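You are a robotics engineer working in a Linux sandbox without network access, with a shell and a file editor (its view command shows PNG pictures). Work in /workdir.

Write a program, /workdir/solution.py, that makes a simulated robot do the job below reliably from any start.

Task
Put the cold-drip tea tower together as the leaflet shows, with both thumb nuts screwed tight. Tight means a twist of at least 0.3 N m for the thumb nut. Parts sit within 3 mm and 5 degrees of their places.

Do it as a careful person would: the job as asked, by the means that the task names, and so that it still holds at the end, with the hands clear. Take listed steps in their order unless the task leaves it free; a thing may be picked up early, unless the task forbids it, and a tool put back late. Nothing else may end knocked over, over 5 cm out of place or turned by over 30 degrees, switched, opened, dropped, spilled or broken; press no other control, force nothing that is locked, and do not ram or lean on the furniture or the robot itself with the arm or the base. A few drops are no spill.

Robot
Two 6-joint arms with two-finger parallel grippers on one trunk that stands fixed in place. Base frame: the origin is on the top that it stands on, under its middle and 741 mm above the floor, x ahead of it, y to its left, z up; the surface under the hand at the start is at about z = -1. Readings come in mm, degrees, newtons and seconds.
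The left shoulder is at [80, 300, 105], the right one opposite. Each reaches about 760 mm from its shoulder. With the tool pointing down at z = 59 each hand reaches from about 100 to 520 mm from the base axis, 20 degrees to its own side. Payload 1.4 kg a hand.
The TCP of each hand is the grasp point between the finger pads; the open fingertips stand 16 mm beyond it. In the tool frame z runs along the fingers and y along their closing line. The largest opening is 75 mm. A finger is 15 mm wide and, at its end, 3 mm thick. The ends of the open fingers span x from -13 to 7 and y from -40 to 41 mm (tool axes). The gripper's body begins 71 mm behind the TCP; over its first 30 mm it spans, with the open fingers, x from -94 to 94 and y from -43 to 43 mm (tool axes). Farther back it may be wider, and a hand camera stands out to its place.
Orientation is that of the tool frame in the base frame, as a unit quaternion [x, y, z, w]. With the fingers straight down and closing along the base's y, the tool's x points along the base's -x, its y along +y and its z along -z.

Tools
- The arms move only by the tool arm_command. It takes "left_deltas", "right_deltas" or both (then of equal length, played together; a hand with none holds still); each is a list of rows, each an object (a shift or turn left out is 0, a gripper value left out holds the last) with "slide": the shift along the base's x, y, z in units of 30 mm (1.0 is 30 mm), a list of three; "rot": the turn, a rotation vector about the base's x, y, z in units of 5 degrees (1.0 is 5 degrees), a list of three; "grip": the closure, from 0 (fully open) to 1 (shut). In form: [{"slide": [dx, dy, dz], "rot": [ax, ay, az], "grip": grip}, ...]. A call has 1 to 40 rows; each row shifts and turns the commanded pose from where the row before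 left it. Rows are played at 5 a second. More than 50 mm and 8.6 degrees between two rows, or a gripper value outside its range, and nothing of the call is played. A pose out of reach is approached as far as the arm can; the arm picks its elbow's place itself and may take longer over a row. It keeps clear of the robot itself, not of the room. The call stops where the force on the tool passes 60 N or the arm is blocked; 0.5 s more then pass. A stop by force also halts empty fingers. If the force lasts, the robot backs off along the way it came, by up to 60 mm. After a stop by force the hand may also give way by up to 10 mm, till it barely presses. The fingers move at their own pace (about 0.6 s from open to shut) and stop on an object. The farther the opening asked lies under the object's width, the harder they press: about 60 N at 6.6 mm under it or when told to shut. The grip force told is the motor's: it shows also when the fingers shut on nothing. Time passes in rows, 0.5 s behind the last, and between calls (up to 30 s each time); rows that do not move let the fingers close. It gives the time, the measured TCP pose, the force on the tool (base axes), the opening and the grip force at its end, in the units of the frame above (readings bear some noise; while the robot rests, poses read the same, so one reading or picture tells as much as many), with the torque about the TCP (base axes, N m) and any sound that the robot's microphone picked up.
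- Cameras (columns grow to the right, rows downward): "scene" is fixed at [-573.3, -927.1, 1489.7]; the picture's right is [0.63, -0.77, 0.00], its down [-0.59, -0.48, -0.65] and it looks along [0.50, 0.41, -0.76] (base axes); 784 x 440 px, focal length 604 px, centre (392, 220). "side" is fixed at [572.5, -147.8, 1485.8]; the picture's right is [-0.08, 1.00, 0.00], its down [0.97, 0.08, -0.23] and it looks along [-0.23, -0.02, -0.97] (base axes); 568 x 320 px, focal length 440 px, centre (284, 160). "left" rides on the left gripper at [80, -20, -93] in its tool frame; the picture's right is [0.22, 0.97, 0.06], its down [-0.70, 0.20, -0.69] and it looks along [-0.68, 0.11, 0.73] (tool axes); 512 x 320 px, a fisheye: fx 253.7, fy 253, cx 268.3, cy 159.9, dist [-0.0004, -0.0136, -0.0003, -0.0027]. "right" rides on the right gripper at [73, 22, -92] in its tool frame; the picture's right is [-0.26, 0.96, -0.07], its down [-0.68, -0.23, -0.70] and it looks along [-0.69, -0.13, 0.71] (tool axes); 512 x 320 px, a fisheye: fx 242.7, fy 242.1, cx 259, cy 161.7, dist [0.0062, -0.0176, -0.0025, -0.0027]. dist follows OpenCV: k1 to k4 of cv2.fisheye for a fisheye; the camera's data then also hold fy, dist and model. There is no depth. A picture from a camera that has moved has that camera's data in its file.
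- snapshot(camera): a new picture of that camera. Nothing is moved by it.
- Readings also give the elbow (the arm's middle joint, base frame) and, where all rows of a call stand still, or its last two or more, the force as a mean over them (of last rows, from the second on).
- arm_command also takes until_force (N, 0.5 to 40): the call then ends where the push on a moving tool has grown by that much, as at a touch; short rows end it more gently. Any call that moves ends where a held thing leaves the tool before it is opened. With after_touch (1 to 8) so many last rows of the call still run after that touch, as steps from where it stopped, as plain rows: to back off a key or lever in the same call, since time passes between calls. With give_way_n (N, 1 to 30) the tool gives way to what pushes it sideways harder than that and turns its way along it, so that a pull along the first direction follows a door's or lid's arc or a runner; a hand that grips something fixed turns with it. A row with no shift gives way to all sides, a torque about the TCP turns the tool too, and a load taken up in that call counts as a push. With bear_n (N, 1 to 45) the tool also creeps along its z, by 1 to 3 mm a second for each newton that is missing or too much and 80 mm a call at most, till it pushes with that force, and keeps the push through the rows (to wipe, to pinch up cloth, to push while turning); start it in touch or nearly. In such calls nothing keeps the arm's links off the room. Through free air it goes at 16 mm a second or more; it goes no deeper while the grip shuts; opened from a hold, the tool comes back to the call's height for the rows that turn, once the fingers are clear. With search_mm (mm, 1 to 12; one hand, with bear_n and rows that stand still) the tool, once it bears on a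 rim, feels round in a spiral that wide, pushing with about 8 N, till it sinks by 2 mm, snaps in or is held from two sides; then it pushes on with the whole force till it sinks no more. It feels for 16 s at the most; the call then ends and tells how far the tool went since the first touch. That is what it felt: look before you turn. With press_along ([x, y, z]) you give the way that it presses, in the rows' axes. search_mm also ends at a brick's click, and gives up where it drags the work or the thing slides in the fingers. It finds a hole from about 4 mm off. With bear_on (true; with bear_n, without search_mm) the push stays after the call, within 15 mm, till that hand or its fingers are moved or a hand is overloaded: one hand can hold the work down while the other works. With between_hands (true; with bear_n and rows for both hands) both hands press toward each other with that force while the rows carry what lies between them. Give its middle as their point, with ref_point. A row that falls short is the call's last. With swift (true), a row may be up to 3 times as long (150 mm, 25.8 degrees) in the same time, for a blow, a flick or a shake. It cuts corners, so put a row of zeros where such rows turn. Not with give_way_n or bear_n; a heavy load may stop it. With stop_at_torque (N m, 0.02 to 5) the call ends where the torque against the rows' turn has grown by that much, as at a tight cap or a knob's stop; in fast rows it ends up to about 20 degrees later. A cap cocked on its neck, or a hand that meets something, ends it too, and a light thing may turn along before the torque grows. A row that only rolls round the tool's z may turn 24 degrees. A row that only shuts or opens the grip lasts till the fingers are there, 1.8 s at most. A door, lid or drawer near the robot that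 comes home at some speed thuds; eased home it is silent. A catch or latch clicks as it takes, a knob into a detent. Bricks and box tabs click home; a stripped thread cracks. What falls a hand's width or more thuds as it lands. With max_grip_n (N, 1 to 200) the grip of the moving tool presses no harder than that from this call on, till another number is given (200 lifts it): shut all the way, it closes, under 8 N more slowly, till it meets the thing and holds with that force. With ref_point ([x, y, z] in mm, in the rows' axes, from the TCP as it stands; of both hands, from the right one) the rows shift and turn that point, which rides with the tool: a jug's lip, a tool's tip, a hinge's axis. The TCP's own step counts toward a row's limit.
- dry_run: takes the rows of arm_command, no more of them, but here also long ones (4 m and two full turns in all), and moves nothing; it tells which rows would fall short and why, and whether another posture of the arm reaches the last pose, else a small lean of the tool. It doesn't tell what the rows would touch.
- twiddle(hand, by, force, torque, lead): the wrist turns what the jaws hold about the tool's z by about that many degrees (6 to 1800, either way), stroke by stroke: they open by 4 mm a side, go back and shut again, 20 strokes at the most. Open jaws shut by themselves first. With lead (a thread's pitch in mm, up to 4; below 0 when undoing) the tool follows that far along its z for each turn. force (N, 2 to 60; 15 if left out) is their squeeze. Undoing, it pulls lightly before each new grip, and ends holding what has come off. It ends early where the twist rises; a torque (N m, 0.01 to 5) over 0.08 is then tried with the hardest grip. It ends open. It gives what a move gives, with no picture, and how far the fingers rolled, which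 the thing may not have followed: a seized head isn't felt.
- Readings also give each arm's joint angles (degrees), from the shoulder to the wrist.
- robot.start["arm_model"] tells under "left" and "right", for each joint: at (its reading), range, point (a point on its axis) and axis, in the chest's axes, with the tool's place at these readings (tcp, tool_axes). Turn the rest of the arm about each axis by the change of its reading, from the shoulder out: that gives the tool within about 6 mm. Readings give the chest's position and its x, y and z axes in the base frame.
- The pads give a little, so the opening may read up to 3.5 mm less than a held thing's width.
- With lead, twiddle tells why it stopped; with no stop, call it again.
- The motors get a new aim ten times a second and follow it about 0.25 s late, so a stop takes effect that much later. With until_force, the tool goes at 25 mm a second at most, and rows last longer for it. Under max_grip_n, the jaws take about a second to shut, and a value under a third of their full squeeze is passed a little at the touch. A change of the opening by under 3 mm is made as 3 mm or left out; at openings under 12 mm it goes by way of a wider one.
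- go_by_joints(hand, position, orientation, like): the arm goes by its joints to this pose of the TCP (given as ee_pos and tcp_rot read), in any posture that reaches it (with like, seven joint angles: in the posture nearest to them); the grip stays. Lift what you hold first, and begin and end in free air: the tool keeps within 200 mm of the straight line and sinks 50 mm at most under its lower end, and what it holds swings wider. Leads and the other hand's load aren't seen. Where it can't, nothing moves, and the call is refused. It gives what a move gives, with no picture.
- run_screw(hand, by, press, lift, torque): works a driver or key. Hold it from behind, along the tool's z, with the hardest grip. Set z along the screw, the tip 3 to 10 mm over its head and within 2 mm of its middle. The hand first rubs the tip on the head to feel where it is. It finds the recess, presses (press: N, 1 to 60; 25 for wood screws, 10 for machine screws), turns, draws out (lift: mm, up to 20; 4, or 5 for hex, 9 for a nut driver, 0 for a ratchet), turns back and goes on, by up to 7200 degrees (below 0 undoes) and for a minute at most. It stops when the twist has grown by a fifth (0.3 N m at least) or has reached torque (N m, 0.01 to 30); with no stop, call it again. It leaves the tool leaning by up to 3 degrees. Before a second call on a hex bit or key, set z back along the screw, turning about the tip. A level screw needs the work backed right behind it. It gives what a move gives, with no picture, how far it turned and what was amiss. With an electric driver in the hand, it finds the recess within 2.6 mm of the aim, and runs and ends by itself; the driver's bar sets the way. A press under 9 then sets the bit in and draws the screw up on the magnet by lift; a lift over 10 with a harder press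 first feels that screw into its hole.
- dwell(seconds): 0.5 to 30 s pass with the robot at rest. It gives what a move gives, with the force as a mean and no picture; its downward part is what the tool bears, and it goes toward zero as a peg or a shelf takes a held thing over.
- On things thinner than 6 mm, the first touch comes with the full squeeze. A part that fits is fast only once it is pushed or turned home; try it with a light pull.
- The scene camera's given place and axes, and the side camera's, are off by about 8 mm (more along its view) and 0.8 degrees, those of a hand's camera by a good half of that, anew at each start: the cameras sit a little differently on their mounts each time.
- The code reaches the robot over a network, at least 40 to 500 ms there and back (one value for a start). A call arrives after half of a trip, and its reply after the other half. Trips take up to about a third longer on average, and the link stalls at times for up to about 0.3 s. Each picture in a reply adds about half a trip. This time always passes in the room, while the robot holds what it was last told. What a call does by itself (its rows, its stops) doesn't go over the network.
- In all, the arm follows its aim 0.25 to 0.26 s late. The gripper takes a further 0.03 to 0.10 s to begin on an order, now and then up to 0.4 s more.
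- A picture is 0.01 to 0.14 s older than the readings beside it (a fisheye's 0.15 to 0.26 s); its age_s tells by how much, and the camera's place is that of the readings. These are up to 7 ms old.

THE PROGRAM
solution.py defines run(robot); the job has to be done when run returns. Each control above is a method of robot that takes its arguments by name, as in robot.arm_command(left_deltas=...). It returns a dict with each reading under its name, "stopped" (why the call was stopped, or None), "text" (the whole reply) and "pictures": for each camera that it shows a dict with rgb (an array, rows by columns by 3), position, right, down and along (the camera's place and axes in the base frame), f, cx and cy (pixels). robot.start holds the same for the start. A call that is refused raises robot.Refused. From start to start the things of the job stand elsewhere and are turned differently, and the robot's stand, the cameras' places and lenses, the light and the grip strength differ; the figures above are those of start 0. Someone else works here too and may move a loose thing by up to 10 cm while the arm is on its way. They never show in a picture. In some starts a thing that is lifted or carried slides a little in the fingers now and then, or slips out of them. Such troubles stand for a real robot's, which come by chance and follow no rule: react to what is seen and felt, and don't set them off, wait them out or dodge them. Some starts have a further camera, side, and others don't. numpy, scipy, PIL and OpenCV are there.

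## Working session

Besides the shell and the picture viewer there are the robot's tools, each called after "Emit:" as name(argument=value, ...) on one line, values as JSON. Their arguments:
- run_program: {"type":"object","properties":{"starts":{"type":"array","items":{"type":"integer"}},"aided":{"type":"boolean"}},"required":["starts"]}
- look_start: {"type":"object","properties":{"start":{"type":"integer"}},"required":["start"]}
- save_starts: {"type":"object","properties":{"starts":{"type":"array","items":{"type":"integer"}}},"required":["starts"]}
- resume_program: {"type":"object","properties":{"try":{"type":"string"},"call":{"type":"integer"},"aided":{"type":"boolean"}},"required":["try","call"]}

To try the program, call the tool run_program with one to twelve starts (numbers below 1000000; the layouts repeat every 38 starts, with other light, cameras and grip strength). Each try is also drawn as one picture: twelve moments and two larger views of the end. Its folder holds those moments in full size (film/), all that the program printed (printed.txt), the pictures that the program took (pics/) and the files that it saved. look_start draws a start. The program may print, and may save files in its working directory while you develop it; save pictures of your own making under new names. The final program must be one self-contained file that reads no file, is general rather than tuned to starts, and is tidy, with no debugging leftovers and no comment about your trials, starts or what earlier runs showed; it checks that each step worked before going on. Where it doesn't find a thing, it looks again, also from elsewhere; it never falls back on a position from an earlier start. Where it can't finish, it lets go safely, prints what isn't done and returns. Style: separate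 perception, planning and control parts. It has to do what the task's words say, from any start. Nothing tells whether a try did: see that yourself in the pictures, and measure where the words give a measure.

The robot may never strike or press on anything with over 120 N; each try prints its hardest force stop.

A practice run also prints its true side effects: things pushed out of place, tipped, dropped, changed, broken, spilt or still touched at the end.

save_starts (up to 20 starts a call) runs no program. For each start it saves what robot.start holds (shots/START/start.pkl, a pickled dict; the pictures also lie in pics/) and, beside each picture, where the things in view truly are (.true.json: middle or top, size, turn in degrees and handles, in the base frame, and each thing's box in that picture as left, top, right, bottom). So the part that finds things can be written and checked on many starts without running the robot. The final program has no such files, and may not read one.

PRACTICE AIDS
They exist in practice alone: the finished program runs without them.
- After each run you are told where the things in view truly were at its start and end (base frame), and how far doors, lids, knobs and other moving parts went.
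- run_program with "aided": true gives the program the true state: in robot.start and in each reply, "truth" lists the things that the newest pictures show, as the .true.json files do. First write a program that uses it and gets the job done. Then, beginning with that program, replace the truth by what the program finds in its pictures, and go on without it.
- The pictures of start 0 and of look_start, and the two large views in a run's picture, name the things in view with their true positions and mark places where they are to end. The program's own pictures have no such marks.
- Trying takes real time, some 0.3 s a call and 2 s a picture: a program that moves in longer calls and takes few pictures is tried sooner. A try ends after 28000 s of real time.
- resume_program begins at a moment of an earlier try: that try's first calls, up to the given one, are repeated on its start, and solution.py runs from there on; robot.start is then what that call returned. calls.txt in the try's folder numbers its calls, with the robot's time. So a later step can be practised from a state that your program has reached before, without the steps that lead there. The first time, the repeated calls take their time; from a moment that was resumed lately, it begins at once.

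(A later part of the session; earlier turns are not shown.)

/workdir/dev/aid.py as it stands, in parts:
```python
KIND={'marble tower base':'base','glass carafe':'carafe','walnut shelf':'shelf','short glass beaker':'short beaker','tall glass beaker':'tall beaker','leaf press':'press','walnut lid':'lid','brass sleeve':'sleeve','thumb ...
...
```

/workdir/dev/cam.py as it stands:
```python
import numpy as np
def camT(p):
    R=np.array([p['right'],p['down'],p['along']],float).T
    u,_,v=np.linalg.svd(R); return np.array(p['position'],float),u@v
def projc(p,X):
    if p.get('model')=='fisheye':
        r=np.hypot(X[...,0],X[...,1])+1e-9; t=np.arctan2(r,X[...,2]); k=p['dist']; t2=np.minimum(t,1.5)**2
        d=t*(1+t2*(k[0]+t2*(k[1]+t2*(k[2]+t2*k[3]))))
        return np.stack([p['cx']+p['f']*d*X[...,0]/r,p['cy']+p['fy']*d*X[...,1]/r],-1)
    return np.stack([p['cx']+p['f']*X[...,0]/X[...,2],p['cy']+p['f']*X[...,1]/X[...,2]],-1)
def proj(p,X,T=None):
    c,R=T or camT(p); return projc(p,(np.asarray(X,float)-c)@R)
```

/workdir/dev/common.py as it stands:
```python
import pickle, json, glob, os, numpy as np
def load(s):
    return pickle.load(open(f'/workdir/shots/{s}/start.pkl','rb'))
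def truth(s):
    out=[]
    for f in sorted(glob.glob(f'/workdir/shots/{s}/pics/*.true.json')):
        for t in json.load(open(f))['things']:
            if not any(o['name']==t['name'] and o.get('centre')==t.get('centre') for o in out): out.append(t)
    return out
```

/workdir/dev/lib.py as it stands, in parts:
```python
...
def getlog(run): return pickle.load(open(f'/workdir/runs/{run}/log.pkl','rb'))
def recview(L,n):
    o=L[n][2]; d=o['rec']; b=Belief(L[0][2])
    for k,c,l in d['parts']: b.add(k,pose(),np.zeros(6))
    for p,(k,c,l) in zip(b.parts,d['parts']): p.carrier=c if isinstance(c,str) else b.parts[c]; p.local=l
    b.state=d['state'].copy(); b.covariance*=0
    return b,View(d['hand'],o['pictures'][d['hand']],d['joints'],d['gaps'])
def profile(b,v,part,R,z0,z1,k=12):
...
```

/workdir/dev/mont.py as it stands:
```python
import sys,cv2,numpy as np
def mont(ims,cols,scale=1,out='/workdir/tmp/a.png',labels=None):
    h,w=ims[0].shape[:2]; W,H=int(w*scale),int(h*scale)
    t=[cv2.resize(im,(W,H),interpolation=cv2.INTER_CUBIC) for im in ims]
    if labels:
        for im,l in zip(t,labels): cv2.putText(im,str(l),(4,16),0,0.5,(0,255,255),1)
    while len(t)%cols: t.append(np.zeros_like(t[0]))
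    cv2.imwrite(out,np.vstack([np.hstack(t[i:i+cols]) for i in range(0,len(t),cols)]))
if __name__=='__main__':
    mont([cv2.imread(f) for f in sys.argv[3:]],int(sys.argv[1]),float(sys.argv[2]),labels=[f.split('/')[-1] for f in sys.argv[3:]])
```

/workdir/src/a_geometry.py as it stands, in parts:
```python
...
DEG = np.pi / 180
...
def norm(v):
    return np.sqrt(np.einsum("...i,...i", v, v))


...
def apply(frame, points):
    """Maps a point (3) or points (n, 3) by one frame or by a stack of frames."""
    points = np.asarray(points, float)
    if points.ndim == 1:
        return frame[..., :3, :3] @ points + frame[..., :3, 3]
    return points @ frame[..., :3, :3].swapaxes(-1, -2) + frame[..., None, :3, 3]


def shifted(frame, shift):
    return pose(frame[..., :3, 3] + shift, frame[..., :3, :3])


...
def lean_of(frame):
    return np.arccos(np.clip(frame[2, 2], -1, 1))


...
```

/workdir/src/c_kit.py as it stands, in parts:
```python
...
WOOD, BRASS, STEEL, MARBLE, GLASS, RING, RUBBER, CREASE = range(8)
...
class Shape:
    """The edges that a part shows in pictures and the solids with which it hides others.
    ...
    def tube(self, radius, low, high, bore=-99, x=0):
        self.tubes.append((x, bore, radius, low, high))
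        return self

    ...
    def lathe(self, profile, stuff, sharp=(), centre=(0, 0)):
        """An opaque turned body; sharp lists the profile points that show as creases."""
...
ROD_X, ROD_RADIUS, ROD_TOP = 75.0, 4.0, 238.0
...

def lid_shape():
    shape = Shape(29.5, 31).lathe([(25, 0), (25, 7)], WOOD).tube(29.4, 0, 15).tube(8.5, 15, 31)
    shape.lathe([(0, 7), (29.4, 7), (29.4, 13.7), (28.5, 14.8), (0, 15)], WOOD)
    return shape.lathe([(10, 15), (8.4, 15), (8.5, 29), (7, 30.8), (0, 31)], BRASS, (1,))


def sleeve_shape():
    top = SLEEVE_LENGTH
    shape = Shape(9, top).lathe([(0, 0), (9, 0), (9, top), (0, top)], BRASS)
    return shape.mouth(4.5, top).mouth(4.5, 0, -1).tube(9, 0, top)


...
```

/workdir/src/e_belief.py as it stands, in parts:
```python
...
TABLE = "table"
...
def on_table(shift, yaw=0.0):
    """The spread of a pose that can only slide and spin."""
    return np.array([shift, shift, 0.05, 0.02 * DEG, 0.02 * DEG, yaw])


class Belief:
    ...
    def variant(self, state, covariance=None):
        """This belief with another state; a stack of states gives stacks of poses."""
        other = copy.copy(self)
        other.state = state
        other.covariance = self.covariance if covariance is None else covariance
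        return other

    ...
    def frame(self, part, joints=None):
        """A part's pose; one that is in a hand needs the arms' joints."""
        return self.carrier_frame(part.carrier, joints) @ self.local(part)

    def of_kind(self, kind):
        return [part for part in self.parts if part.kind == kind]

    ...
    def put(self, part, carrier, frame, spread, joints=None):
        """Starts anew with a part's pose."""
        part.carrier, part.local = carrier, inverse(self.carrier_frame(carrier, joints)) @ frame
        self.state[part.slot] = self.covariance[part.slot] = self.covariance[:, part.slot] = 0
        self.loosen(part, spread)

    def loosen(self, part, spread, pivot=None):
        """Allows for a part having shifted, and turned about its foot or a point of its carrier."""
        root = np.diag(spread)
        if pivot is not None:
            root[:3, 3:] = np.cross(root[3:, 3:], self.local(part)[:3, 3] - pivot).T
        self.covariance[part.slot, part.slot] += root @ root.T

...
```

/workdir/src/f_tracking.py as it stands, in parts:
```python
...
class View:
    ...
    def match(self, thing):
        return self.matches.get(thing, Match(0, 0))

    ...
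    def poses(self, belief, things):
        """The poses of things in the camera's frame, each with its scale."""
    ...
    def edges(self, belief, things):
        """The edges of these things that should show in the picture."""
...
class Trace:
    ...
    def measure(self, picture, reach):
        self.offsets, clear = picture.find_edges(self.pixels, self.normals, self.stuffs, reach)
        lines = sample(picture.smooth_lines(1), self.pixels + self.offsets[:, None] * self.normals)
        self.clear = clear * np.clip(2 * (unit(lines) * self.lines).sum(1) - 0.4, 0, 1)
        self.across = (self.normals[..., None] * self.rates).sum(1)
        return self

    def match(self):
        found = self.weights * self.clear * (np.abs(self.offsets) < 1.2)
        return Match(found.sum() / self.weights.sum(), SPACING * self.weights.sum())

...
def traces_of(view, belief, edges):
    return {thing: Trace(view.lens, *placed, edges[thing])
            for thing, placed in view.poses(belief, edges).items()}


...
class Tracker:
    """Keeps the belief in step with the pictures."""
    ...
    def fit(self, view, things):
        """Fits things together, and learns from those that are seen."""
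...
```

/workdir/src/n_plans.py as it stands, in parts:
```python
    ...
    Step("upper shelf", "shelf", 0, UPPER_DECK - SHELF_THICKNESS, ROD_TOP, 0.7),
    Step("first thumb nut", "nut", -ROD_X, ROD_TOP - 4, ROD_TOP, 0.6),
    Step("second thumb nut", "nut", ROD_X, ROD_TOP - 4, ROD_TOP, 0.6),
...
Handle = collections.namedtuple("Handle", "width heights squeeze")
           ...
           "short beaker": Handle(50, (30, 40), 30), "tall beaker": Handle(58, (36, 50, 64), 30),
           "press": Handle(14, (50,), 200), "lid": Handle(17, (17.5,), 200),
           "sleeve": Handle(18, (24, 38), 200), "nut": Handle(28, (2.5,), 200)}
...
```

View /workdir/tmp/a.png

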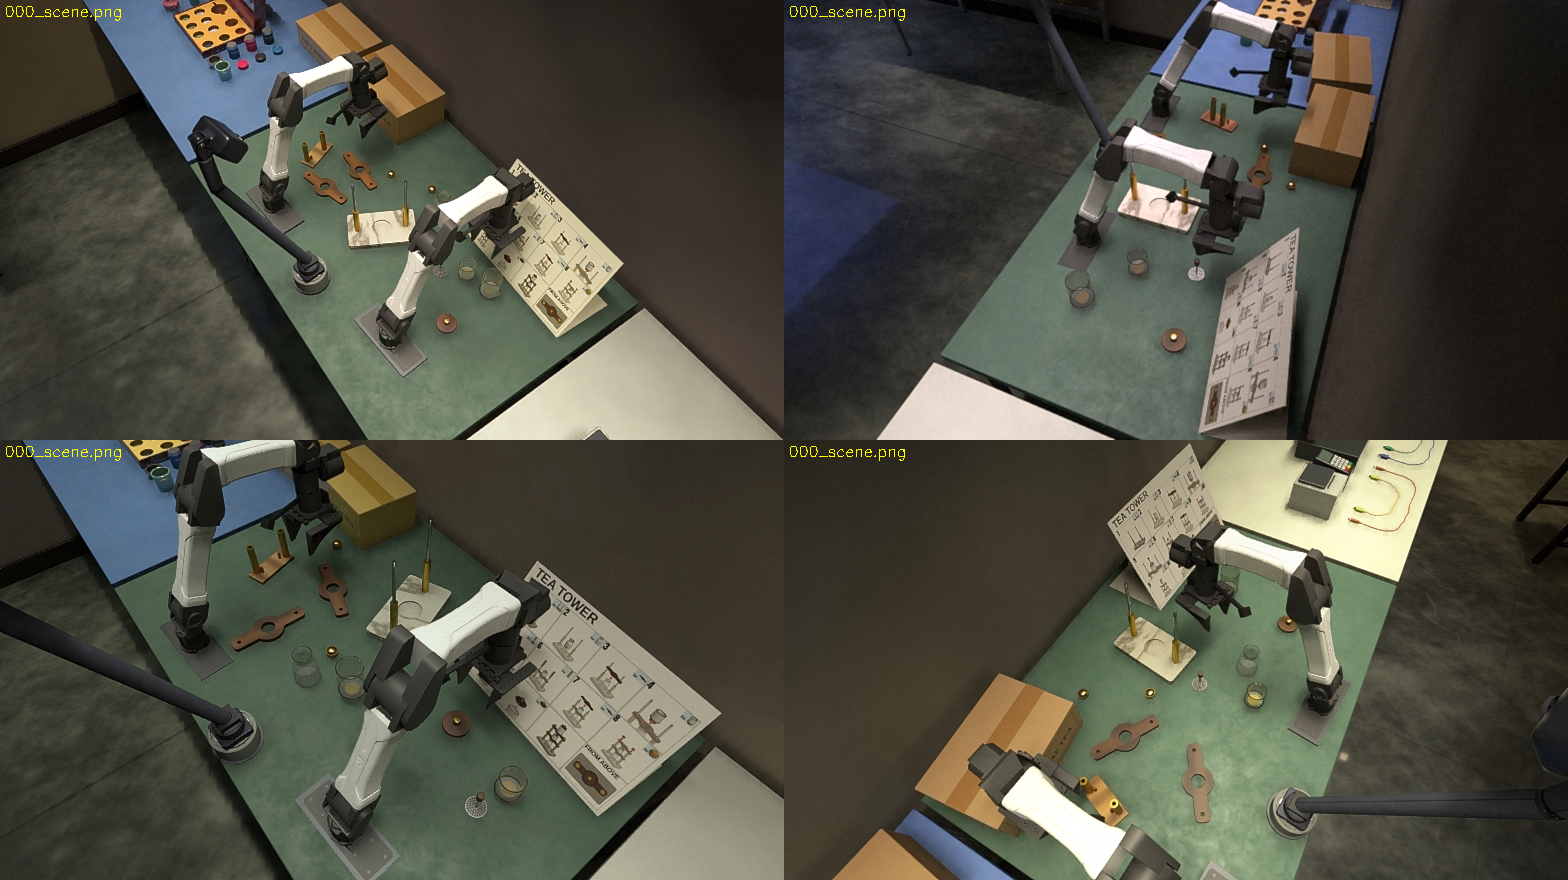

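```bash
cd /workdir && ls runs/016_start1 runs/016_start1/pics | head -30; grep -n "look\|lid\|tall" runs/016_start1/notes.txt | cut -c1-170 | tail -32; du -sh runs; df -h . | tail -1
```

```text
runs/016_start1:
calls.txt
film
film.png
log.pkl
notes.txt
ov
pics
printed.txt
solution.py

runs/016_start1/pics:
596_right.json
596_right.png
616_right.json
616_right.png
619_right.json
619_right.png
636_right.json
636_right.png
640_right.json
640_right.png
657_right.json
657_right.png
665_left.json
665_left.png
667_left.json
667_left.png
669_left.json
669_left.png
1:  look 538 r t831 gap27.8 [-1.8 -0.5  1.2] 
21:  look 558 r t848 gap27.8 [-10.7  -1.7  47.8] 
23:  look 561 r t851 gap27.8 [ 3.9 -0.8 -1.1] 
41:  look 578 r t866 gap27.8 [-9.0 -0.5 23.2] 
42:  look 581 r t871 gap27.8 [ 4.4  0.6 -1.2] 
59:  look 598 r t885 gap27.8 [-17.2  -1.0  31.9] 
61:tall beaker left tilt 40 cost 1.6
62:  look 606 l t909 gap75.1 [-1.7  5.8 -3.1]  | tall beaker 78%/500 in base [ -43.1 -196.0   -0.0] lean 0.0 err[ 0.4 -0.4  0.3] | base 99% err[ 1.3 -0.6  0.0]
63:  look 608 l t911 gap75.1 [-1.2  6.5 -1.0]  | tall beaker 63%/586 in base [ -43.3 -196.3   -0.0] lean 0.0 err[ 0.1 -0.7  0.3]
64:  look 610 l t914 gap75.1 [-0.6  8.2 -1.0] 
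65:  look 617 l t922 gap57.8 [-0.2  3.0 -4.1]  | tall beaker 51%/587 in base [ -44.5 -193.4   32.6] lean 0.8 err[ 0.1 -0.2  1.3] tilt1
66:  look 619 l t928 gap57.8 [-0.1  0.1 -4.3]  | tall beaker 49%/589 in base [ -3.9   1.3 231.9] lean 2.0 err[ 1.1 -0.1  1.4] tilt2 | base 95% err[ 1.2 -0.6  0.0]
67:  look 625 l t933 gap57.8 [-3.6  3.8 -6.5]  | tall beaker 48%/587 in base [  0.4  -0.2 228.3] lean 0.2 err[0.7 0.1 1.8] | base 81% err[ 1.2 -0.6  0.0]
68:  look 627 l t936 gap57.8 [ 1.8 -3.1  2.9]  | tall beaker 47%/504 in base [ -2.9   1.8 214.2] lean 1.2 err[-0.4  0.3  2.6] tilt1 | base 39% err[ 1.2 -0.6  0.0]
69:  look 629 l t938 gap57.8 [ 3.1 -5.0  8.2]  | tall beaker 49%/490 in base [ -1.6   1.0 209.8] lean 0.7 err[-0.6  0.5  2.1] | base 43% err[ 1.2 -0.6  0.0]
70:  look 632 l t943 gap72.9 [ 2.6 -4.4  5.3]  | tall beaker 55%/393 in base [  1.9  -1.6 207.5] lean 0.5 err[ 1.3 -3.0 -0.2] | base 68% err[ 1.1 -0.4  0.0]
71:lid right tilt 45 cost 1.8
72:  look 636 r t953 gap36.7 [-0.9  3.7  0.3]  | lid 85%/271 in base [ 258.8 -330.2   -0.1] lean 0.0 err[ 1.1 -1.8  0.5]
73:  look 638 r t956 gap36.7 [0.0 0.0 1.5]  | lid 85%/311 in base [ 258.3 -330.0   -0.1] lean 0.0 err[ 0.8 -1.4  0.5]
74:  look 640 r t958 gap36.7 [-4.8  1.8  1.6] 
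75:  look 647 r t966 gap15.9 [ 0.4 -0.5 -5.1]  | lid 52%/255 in base [ 259.8 -327.0   27.6] lean 2.7 err[-3.5 -0.2 -0.5] tilt2
76:  look 649 r t974 gap15.9 [2.2 0.3 1.6]  | lid 56%/251 in base [ -1.1  -1.9 304.5] lean 1.8 err[-2.7 -4.2 -0.1] tilt6 | base 47% err[ 0.8 -0.2  0.0]
77:  look 654 r t978 gap15.9 [-1.2 -2.6 -6.3]  | lid 54%/251 in base [  1.1   0.2 306.7] lean 0.5 err[-2.3 -4.3  0.2] tilt4 | base 48% err[ 0.7 -0.1  0.0]
78:  look 660 r t983 gap15.9 [-2.6 -1.2 -4.6]  | lid 52%/251 in base [  0.1   0.5 305.8] lean 0.3 err[-3.1 -3.7  0.2] tilt5 | base 43% err[ 0.7 -0.1  0.0]
79:  look 662 r t986 gap15.9 [ 1.4  0.4 10.1]  | lid 51%/251 in base [  4.6   9.8 301.2] lean 3.1 err[-3.0 -4.1 -0.5] tilt1 | base 45% err[ 0.7 -0.1  0.0]
80:  look 665 r t990 gap30.8 [2.5 0.0 3.8]  | lid 54%/220 in base [  0.6   0.4 300.1] lean 0.6 err[-1.9 -2.5  0.4] tilt18 | base 47% err[0.5 0.1 0.0]
676M	runs
/dev/vda        252G  2.6G   79G   4% /
```

```bash
cd /workdir/dev && python mont.py 2 0.8 ../runs/016_start1/ov/0636.jpg ../runs/016_start1/ov/0640.jpg ../runs/016_start1/ov/0647.jpg ../runs/016_start1/ov/0654.jpg ../runs/016_start1/ov/0610.jpg ../runs/016_start1/ov/0625.jpg
```

```text
(no output)
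```

View /workdir/tmp/a.png

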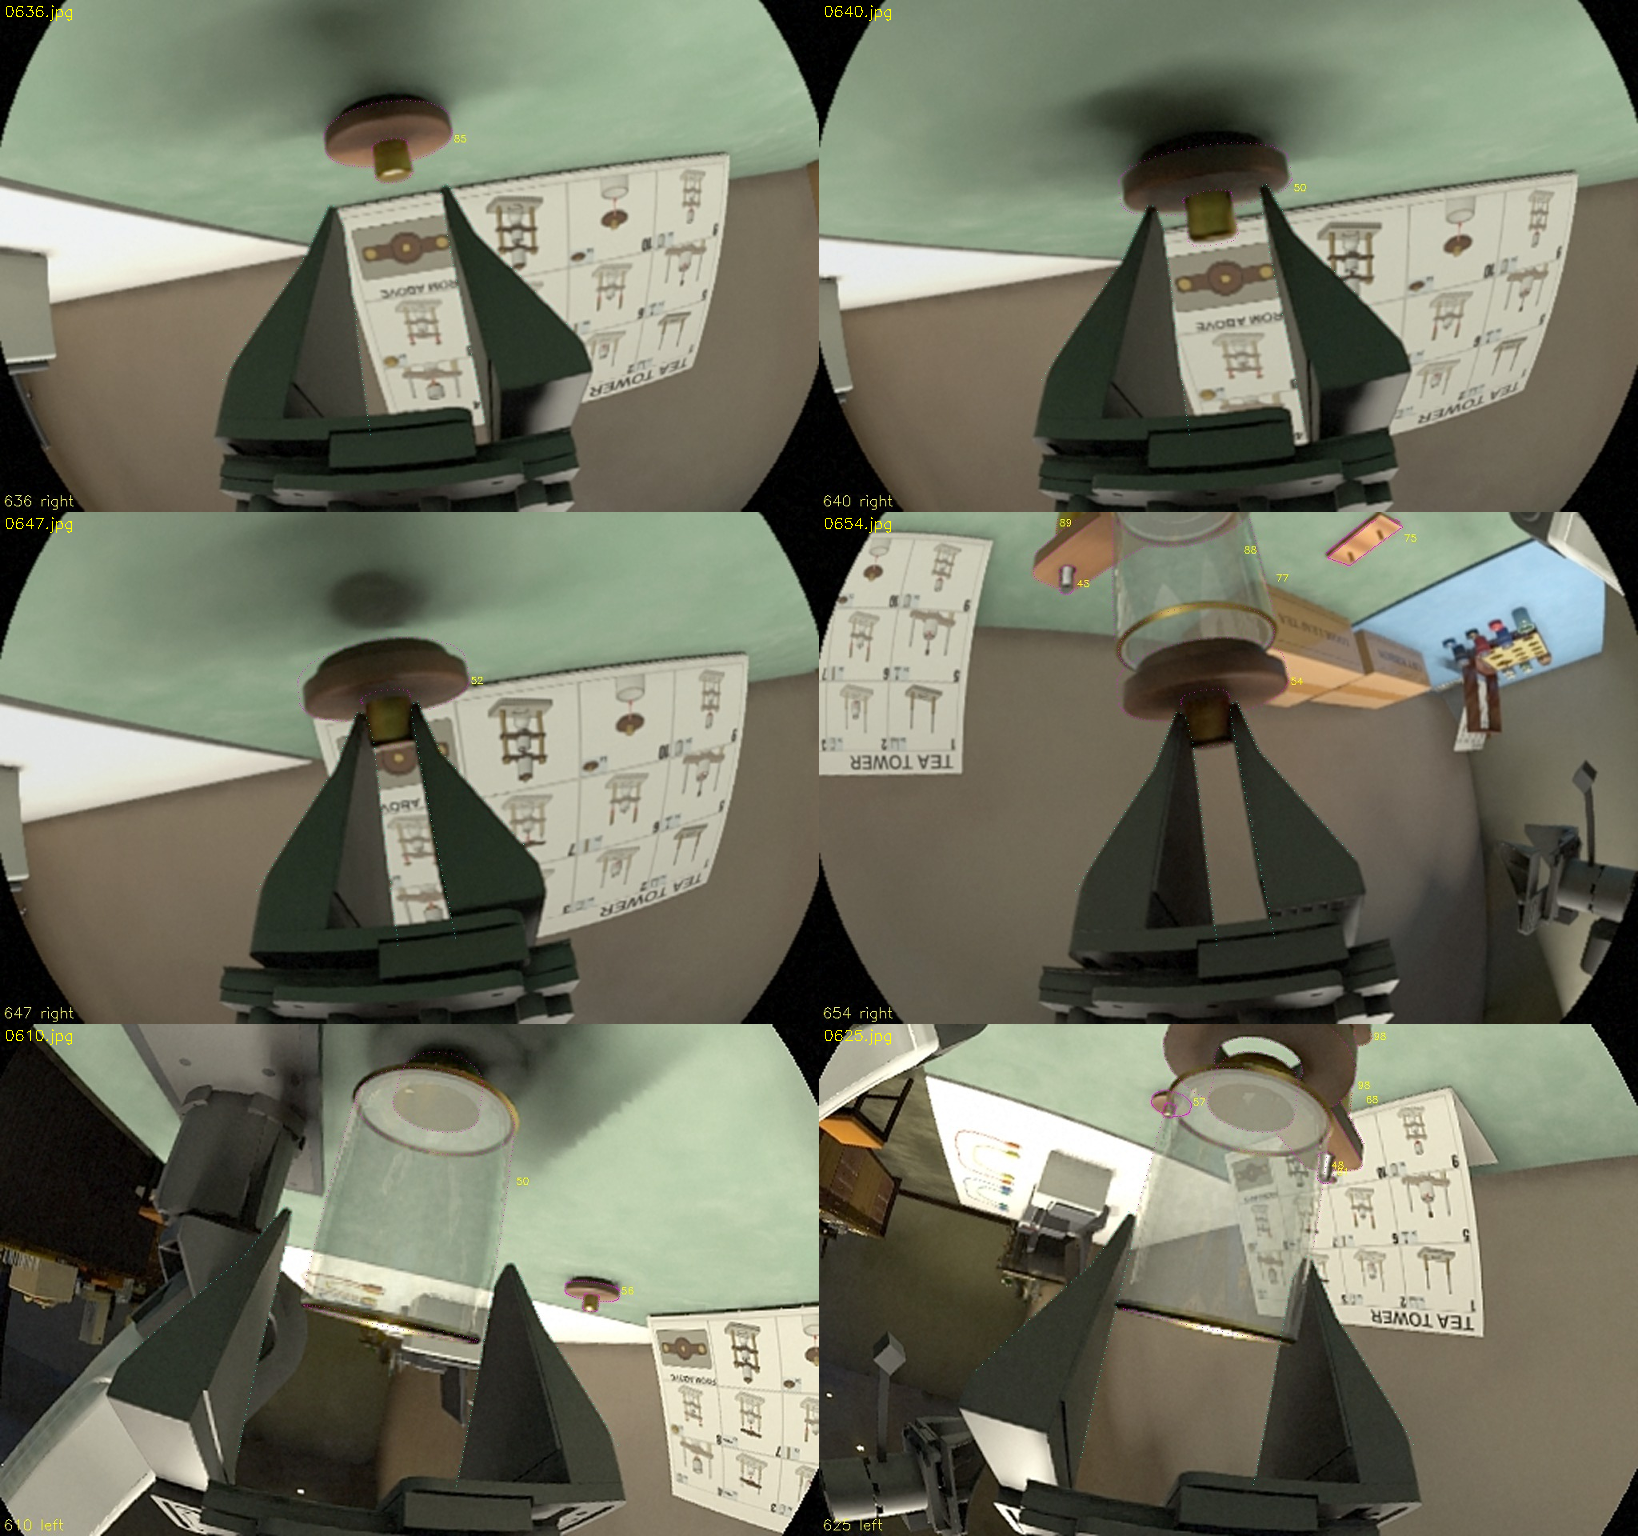

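```bash
cd /workdir/dev && cat > fs.py <<'E'
# fit shape parameters jointly with poses
from lib import *
from scipy.optimize import least_squares
def lid(p):
    rp,zp,rd,zd,rk,zk=p
    s=Shape(29.5,31).lathe([(0,0),(rp,0),(rp,zp)],WOOD)
    s.lathe([(0,zp),(rd,zp),(rd,zd),(0,zd)],WOOD,(2,))
    return s.lathe([(10,zd),(rk,zd),(rk,zk),(0,zk)],BRASS,(1,))
if __name__=='__main__':
    L=getlog('016_start1'); ims=[]; S=lid(eval(sys.argv[1]))
    for n in (636,638,640,647,649,654):
        b,v=recview(L,n); p=b.of_kind('lid')[0]; p.shape=S
        b.loosen(p,on_table(3) if p.carrier==TABLE else np.array([3,1,3,2*DEG,4*DEG,2*DEG])); Tracker(b).fit(v,[p])
        t=[t for t in L[n][2]['truth'] if 'lid' in t['name']][0]; F=b.frame(p,v.joints)
        print(n,v.match(p),apply(F,(0,0,15.5*b.scale))-t['centre'],lean_of(F)/DEG,t.get('tilt'),t['size'],b.scale)
        ims.append(profile(b,v,p,36,-18,40,7))
    mont(ims,3)
E
python fs.py 25,7,29.4,15,8.2,31
```

```text
636 Match(share=np.float64(0.6829294916460025), length=np.float64(434.2614792127895)) [-0.08 -1.68  0.52] 0.002972287357896656 0 [59.0, 59.0, 31.0] 1.0091953049615034
638 Match(share=np.float64(0.6160230748433938), length=np.float64(484.6910734940367)) [ 0.36 -1.31  0.52] 0.006081397022751342 0 [59.0, 59.0, 31.0] 1.0091929475301693
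640 Match(share=np.float64(0.5351741219495119), length=np.float64(457.8113944187244)) [-3.12  0.37  0.55] 0.006392498691429238 0 [59.0, 59.0, 31.0] 1.0092055524290995
647 Match(share=np.float64(0.5263771952404531), length=np.float64(410.8205417675811)) [ 0.16 -0.15  0.16] 2.2875147538099623 2 [59.0, 59.0, 31.0] 1.0091944815655953
649 Match(share=np.float64(0.5851296623763851), length=np.float64(470.07854061658713)) [-3.37 -5.26 -3.36] 7.002125804899227 6 [59.0, 59.0, 31.0] 1.0092199402116315
654 Match(share=np.float64(0.6152482002451737), length=np.float64(411.7014474080306)) [ 1.36 -0.38  0.03] 4.484578487833989 4 [59.0, 59.0, 31.0] 1.0092318866429544
```

View /workdir/tmp/a.png

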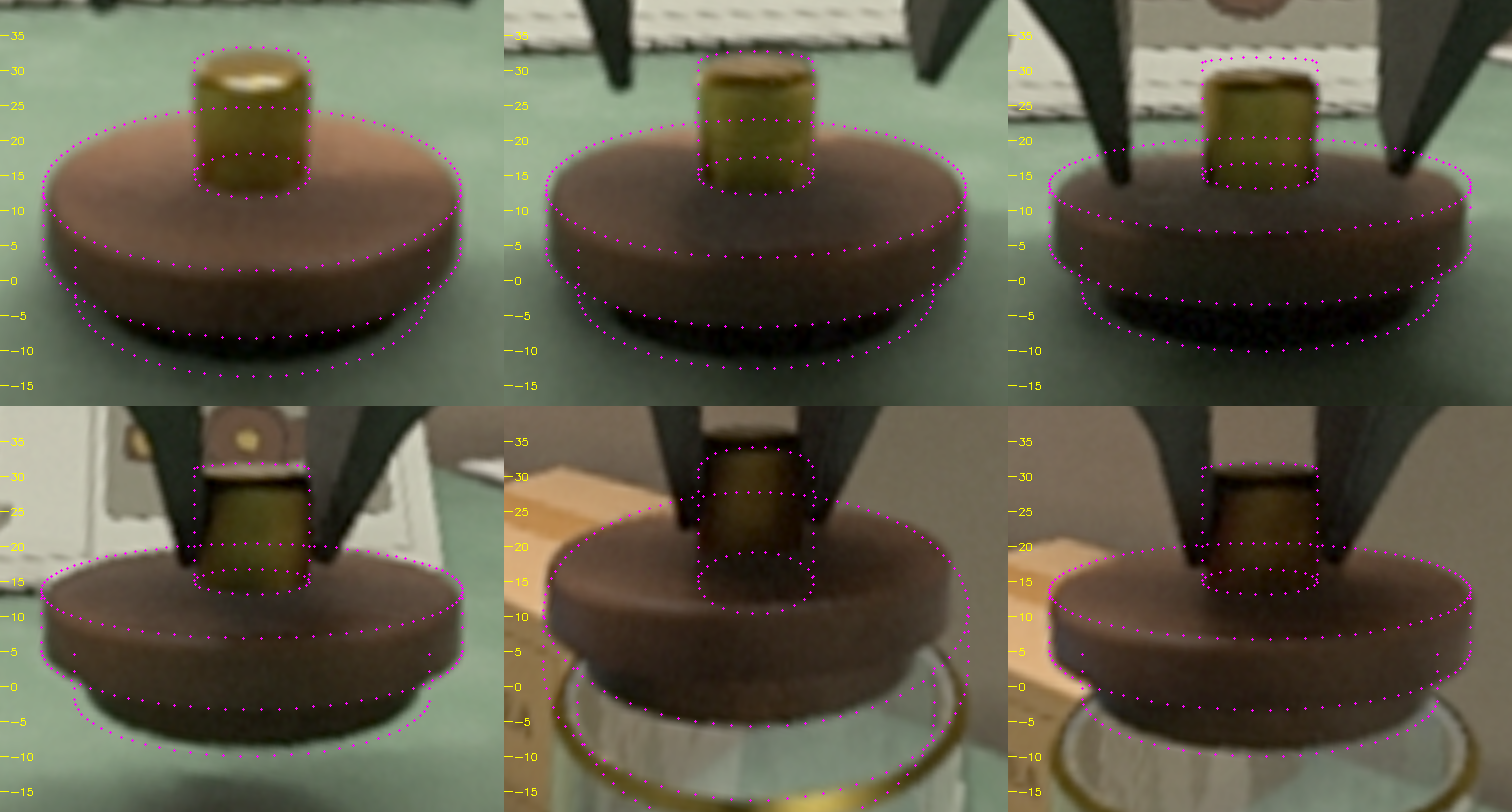

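```bash
cd /workdir/dev && cat > fs.py <<'E'
# fit shape parameters jointly with poses
from lib import *
def lid(p):
    r0,rp,zp,rd,zd,rk,zk=p
    s=Shape(29.5,31).lathe([(0,0),(r0,0),(rp,zp)],WOOD)
    s.lathe([(0,zp),(rd,zp),(rd,zd),(0,zd)],WOOD,(2,))
    return s.lathe([(10,zd),(rk,zd),(rk,zk-1),(rk-1,zk),(0,zk)],BRASS,(1,))
def prep(L,n,kind):
    b,v=recview(L,n); p=min(b.of_kind(kind),key=lambda p:norm(v.poses(b,[p])[p][0][:3,3]))
    F=b.frame(p,v.joints); c=apply(F,(0,0,p.shape.height/2*b.scale)); t=min([t for t in L[n][2]['truth'] if KIND.get(t['name'])==kind],key=lambda t:norm(c-t['centre']))
    d=(t['centre']-c)*[1,1,p.carrier!=TABLE]
    b.put(p,p.carrier,shifted(F,d),on_table(1.5) if p.carrier==TABLE else np.array([1.5,1,1.5,2*DEG,4*DEG,2*DEG]),v.joints)
    return b,v,p,t
def score(cases,S):
    tot=0; out=[]
    for b,v,p,t in cases:
        p.shape=S; c=b.variant(b.state.copy()); Tracker(c).fit(v,[p]); tr=traces_of(v,c,v.edges(c,[p]))[p].measure(v.picture,2.5)
        tot+=(tr.weights*tr.clear*np.exp(-.5*(tr.offsets/.8)**2)).sum()/tr.weights.sum(); out.append(c)
    return tot/len(cases),out
def search(cases,make,p,steps=(1,.5,.25)):
    p=np.array(p,float); best=score(cases,make(p))[0]
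    for h in steps:
        for i in range(len(p)):
            for d in (h,-h):
                while True:
                    q=p.copy(); q[i]+=d; s=score(cases,make(q))[0]
                    if s<=best+1e-4: break
                    p,best=q,s
        print(h,p,best)
    return p
def show(cases,S,R,z0,z1,k):
    ims=[]
    for (b,v,p,t),c in zip(cases,score(cases,S)[1]):
        F=c.frame(p,v.joints); print('%d%%'%(100*v.match(p).share),apply(F,(0,0,S.height/2*b.scale))-t['centre'],'%.1f'%(lean_of(F)/DEG),t.get('tilt')); ims.append(profile(c,v,p,R,z0,z1,k))
    mont(ims[:6],3)
if __name__=='__main__':
    L=getlog('016_start1'); cases=[prep(L,n,'lid') for n in (636,638,640,647,649,654)]
    p=search(cases,lid,[22,24.5,7,29,14.7,8,30.7]); show(cases,lid(p),36,-18,40,7)
E
time python fs.py
```

```text
1 [23.  25.5  7.  29.  14.7  8.  30.7] 0.616772348535427
0.5 [23.  25.   7.  29.  15.2  8.  31.2] 0.6251004489101907
0.25 [23.  25.   7.  29.  15.2  8.  31.2] 0.6251004489101907
82% [-0.75 -1.59  0.52] 0.0 0
70% [-0.59 -1.19  0.52] 0.0 0
55% [-3.97  0.51  0.54] 0.0 0
71% [ 0.13 -0.15  0.05] 2.6 2
71% [ 0.5  -0.71 -0.4 ] 6.7 6
71% [ 0.76 -0.95  0.07] 4.6 4
real	0m31.431s
user	0m30.600s
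sys	0m1.715s
```

View /workdir/tmp/a.png

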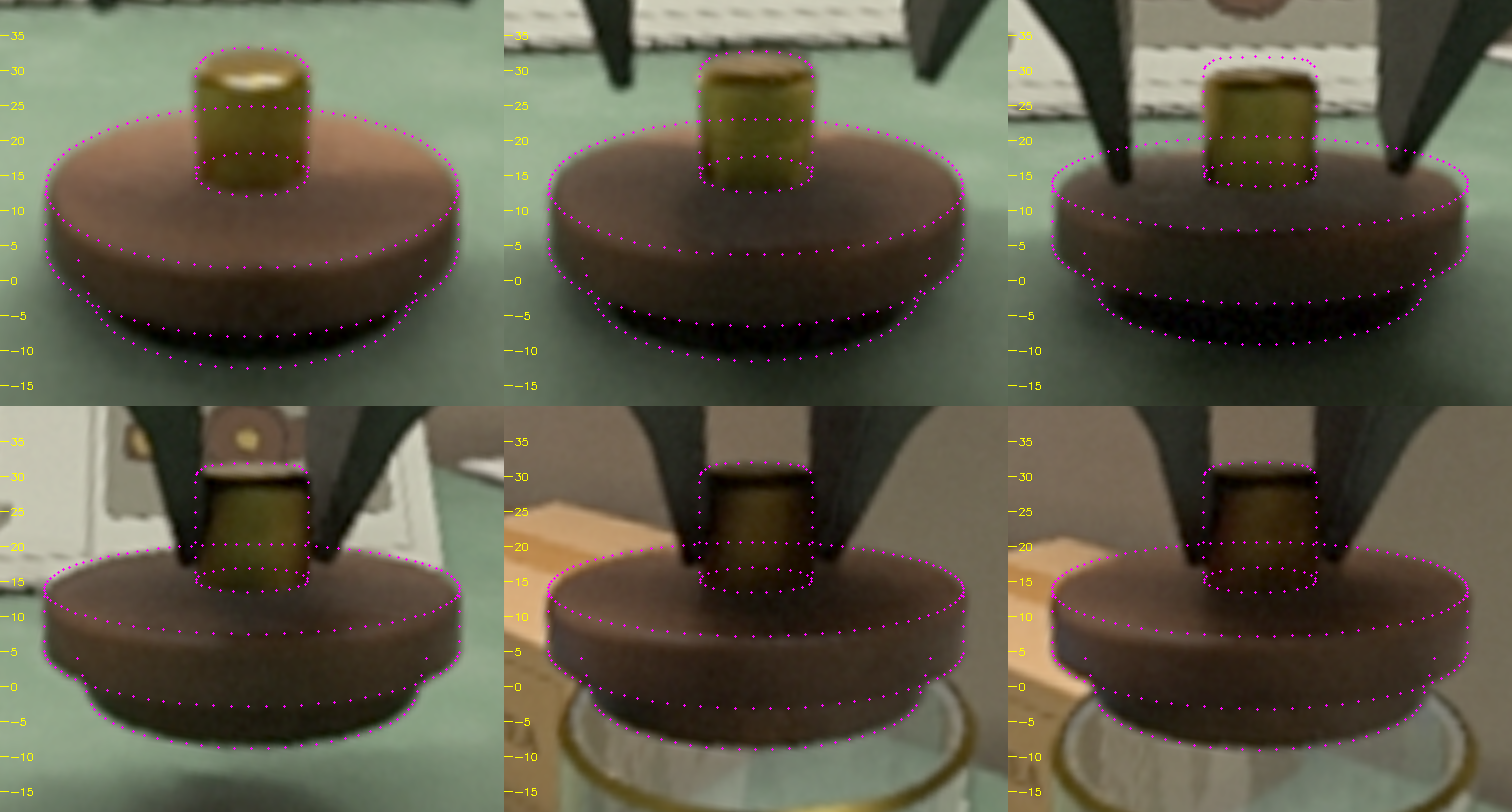

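```bash
cd /workdir && python - <<'E'
import re
s=open('src/c_kit.py').read()
a=s.index('def lid_shape'); b=s.index('def sleeve_shape')
s=s[:a]+'''def lid_shape():
    shape = Shape(29, 31).lathe([(0, 0), (23, 0), (25, 7)], WOOD).tube(29, 0, 15).tube(8, 15, 31)
    shape.lathe([(0, 7), (29, 7), (29, 15), (0, 15)], WOOD, (2,))
    return shape.lathe([(10, 15), (8, 15), (8, 30), (7, 31), (0, 31)], BRASS, (1,))


'''+s[b:]
open('src/c_kit.py','w').write(s)
s=open('src/n_plans.py').read().replace('ROD_TOP - 4, ROD_TOP','ROD_TOP - 7, ROD_TOP').replace('Handle(17, (17.5,)','Handle(16, (17.5,)'); open('src/n_plans.py','w').write(s)
E
grep -n "carafe\|short" runs/009_start1/notes.txt | cut -c1-150 | head -24; cd dev; python - <<'E'
from lib import *
ims=[]
for run,ns in (('016_start1',(608,617,625)),('009_start1',None),('009_start15',None)):
    L=getlog(run)
    if ns is None:
        N=open(f'../runs/{run}/notes.txt').read().split('\n'); ns=[]
        for k in ('| carafe','| short'):
            x=[int(l.split()[1]) for l in N if k in l]; ns+=[x[1],x[2],x[4]] if len(x)>4 else []
    for n in ns:
        p=list(L[n][2]['pictures'].values())[0]['rgb']; ims.append(np.ascontiguousarray(np.clip(255*(p[230::-1,380:150:-1,::-1]/255.)**.8,0,255).astype(np.uint8)))
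mont(ims[:12],4,1.8)
E
```

```text
8:carafe right tilt 40 cost 1.4
9:  look 20 r t68 gap59.1 [ 0.0 -2.2  3.0]  | carafe 71%/181 in base [ 199.3 -127.6   -0.0] lean 0.0 err[ 0.3 -0.9  0.0] | base 92% err[-0.3  0.4 -0.3
10:  look 22 r t71 gap59.1 [-1.6  0.2  1.0]  | carafe 71%/203 in base [ 199.5 -127.6   -0.0] lean 0.0 err[ 0.5 -1.2 -0.1] | base 99% err[-0.4  0.4 -0.
12:  look 27 r t78 gap41.3 [ 0.5  0.3 -4.2]  | carafe 53%/193 in base [ 197.9 -128.4   32.5] lean 0.4 err[ 0.4 -0.6 -0.3] tilt1
13:  look 29 r t87 gap41.3 [ 0.3 -0.1  0.8]  | carafe 29%/191 in base [-0.3 -1.3 30.7] lean 0.5 err[ 0.0  0.5 -0.1] tilt2 | base 82% err[-0.4  0.3 -0.
14:  look 34 r t91 gap41.3 [-2.8 -2.8 -3.5]  | carafe 50%/191 in base [-0.5 -1.5 24.1] lean 1.3 err[ 0.3 -0.2 -0.7] tilt1 | base 82% err[-0.4  0.3 -0.
15:  look 37 r t94 gap41.3 [2.9 3.4 1.1]  | carafe 39%/192 in base [-0.4  0.5 25.2] lean 0.1 err[-0.6 -0.1 -0.6] | base 86% err[-0.4  0.3 -0.3]
16:  look 39 r t97 gap41.3 [ 0.9 -0.8 -0.3]  | carafe 49%/155 in base [-1.0 -0.4 16.6] lean 0.2 err[-0.4 -0.7 -0.2] | base 90% err[-0.4  0.3 -0.3]
17:  look 42 r t101 gap53.2 [-0.7  1.2 -2.5]  | carafe 83%/163 in base [-0.6  0.0 15.9] lean 0.3 err[ 1.2 -0.5  0.0] | base 86% err[-0.5  0.1 -0.2]
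33:short beaker right tilt 45 cost 1.1
34:  look 82 r t169 gap70.2 [-1.7 -1.3  2.3]  | short beaker 80%/448 in base [216.6   8.0  -0.1] lean 0.0 err[ 0.8  0.2 -0.1] | base 88% err[-0.3  0.3
35:  look 84 r t172 gap70.2 [-2.5 -1.8  0.6]  | short beaker 57%/494 in base [216.5   7.8  -0.1] lean 0.0 err[ 0.6  0.1 -0.1] | base 92% err[-0.3  0.3
37:  look 92 r t183 gap49.7 [-0.7  1.1 -3.2]  | short beaker 59%/497 in base [214.2   4.8  30.9] lean 1.1 err[ 0.0 -0.6  0.1] tilt1 | base 99% err[-0.
38:  look 94 r t189 gap49.7 [1.8 2.9 2.4]  | short beaker 42%/499 in base [ -0.6  -2.7 138.3] lean 0.8 err[-0.7 -0.7  0.6] tilt1 | base 86% err[-0.4  
39:  look 99 r t194 gap49.7 [ 1.0  0.2 -3.3]  | short beaker 43%/499 in base [  0.8   0.3 132.1] lean 0.1 err[-0.5 -0.9  0.4] | base 88% err[-0.4  0.2
40:  look 101 r t196 gap49.7 [ 0.9 -0.8 -3.2]  | short beaker 44%/499 in base [  0.0   0.4 133.4] lean 0.3 err[-0.3 -0.7  0.6] | base 86% err[-0.4  0.
41:  look 103 r t198 gap49.7 [ 1.3 -0.8  1.0]  | short beaker 41%/422 in base [ -1.3  -0.7 122.8] lean 0.1 err[-0.9  0.0  0.9] | base 89% err[-0.4  0.
42:  look 105 r t201 gap49.7 [1.1 0.5 3.9]  | short beaker 37%/336 in base [  0.5   0.9 114.3] lean 0.3 err[-0.7 -0.3  0.3] | base 91% err[-0.4  0.1 -
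43:  look 108 r t206 gap64.8 [0.3 2.2 0.9]  | short beaker 54%/310 in base [  0.4   1.2 114.1] lean 1.3 err[-0.1  0.8  0.1] | base 87% err[-0.3  0.2 -
```

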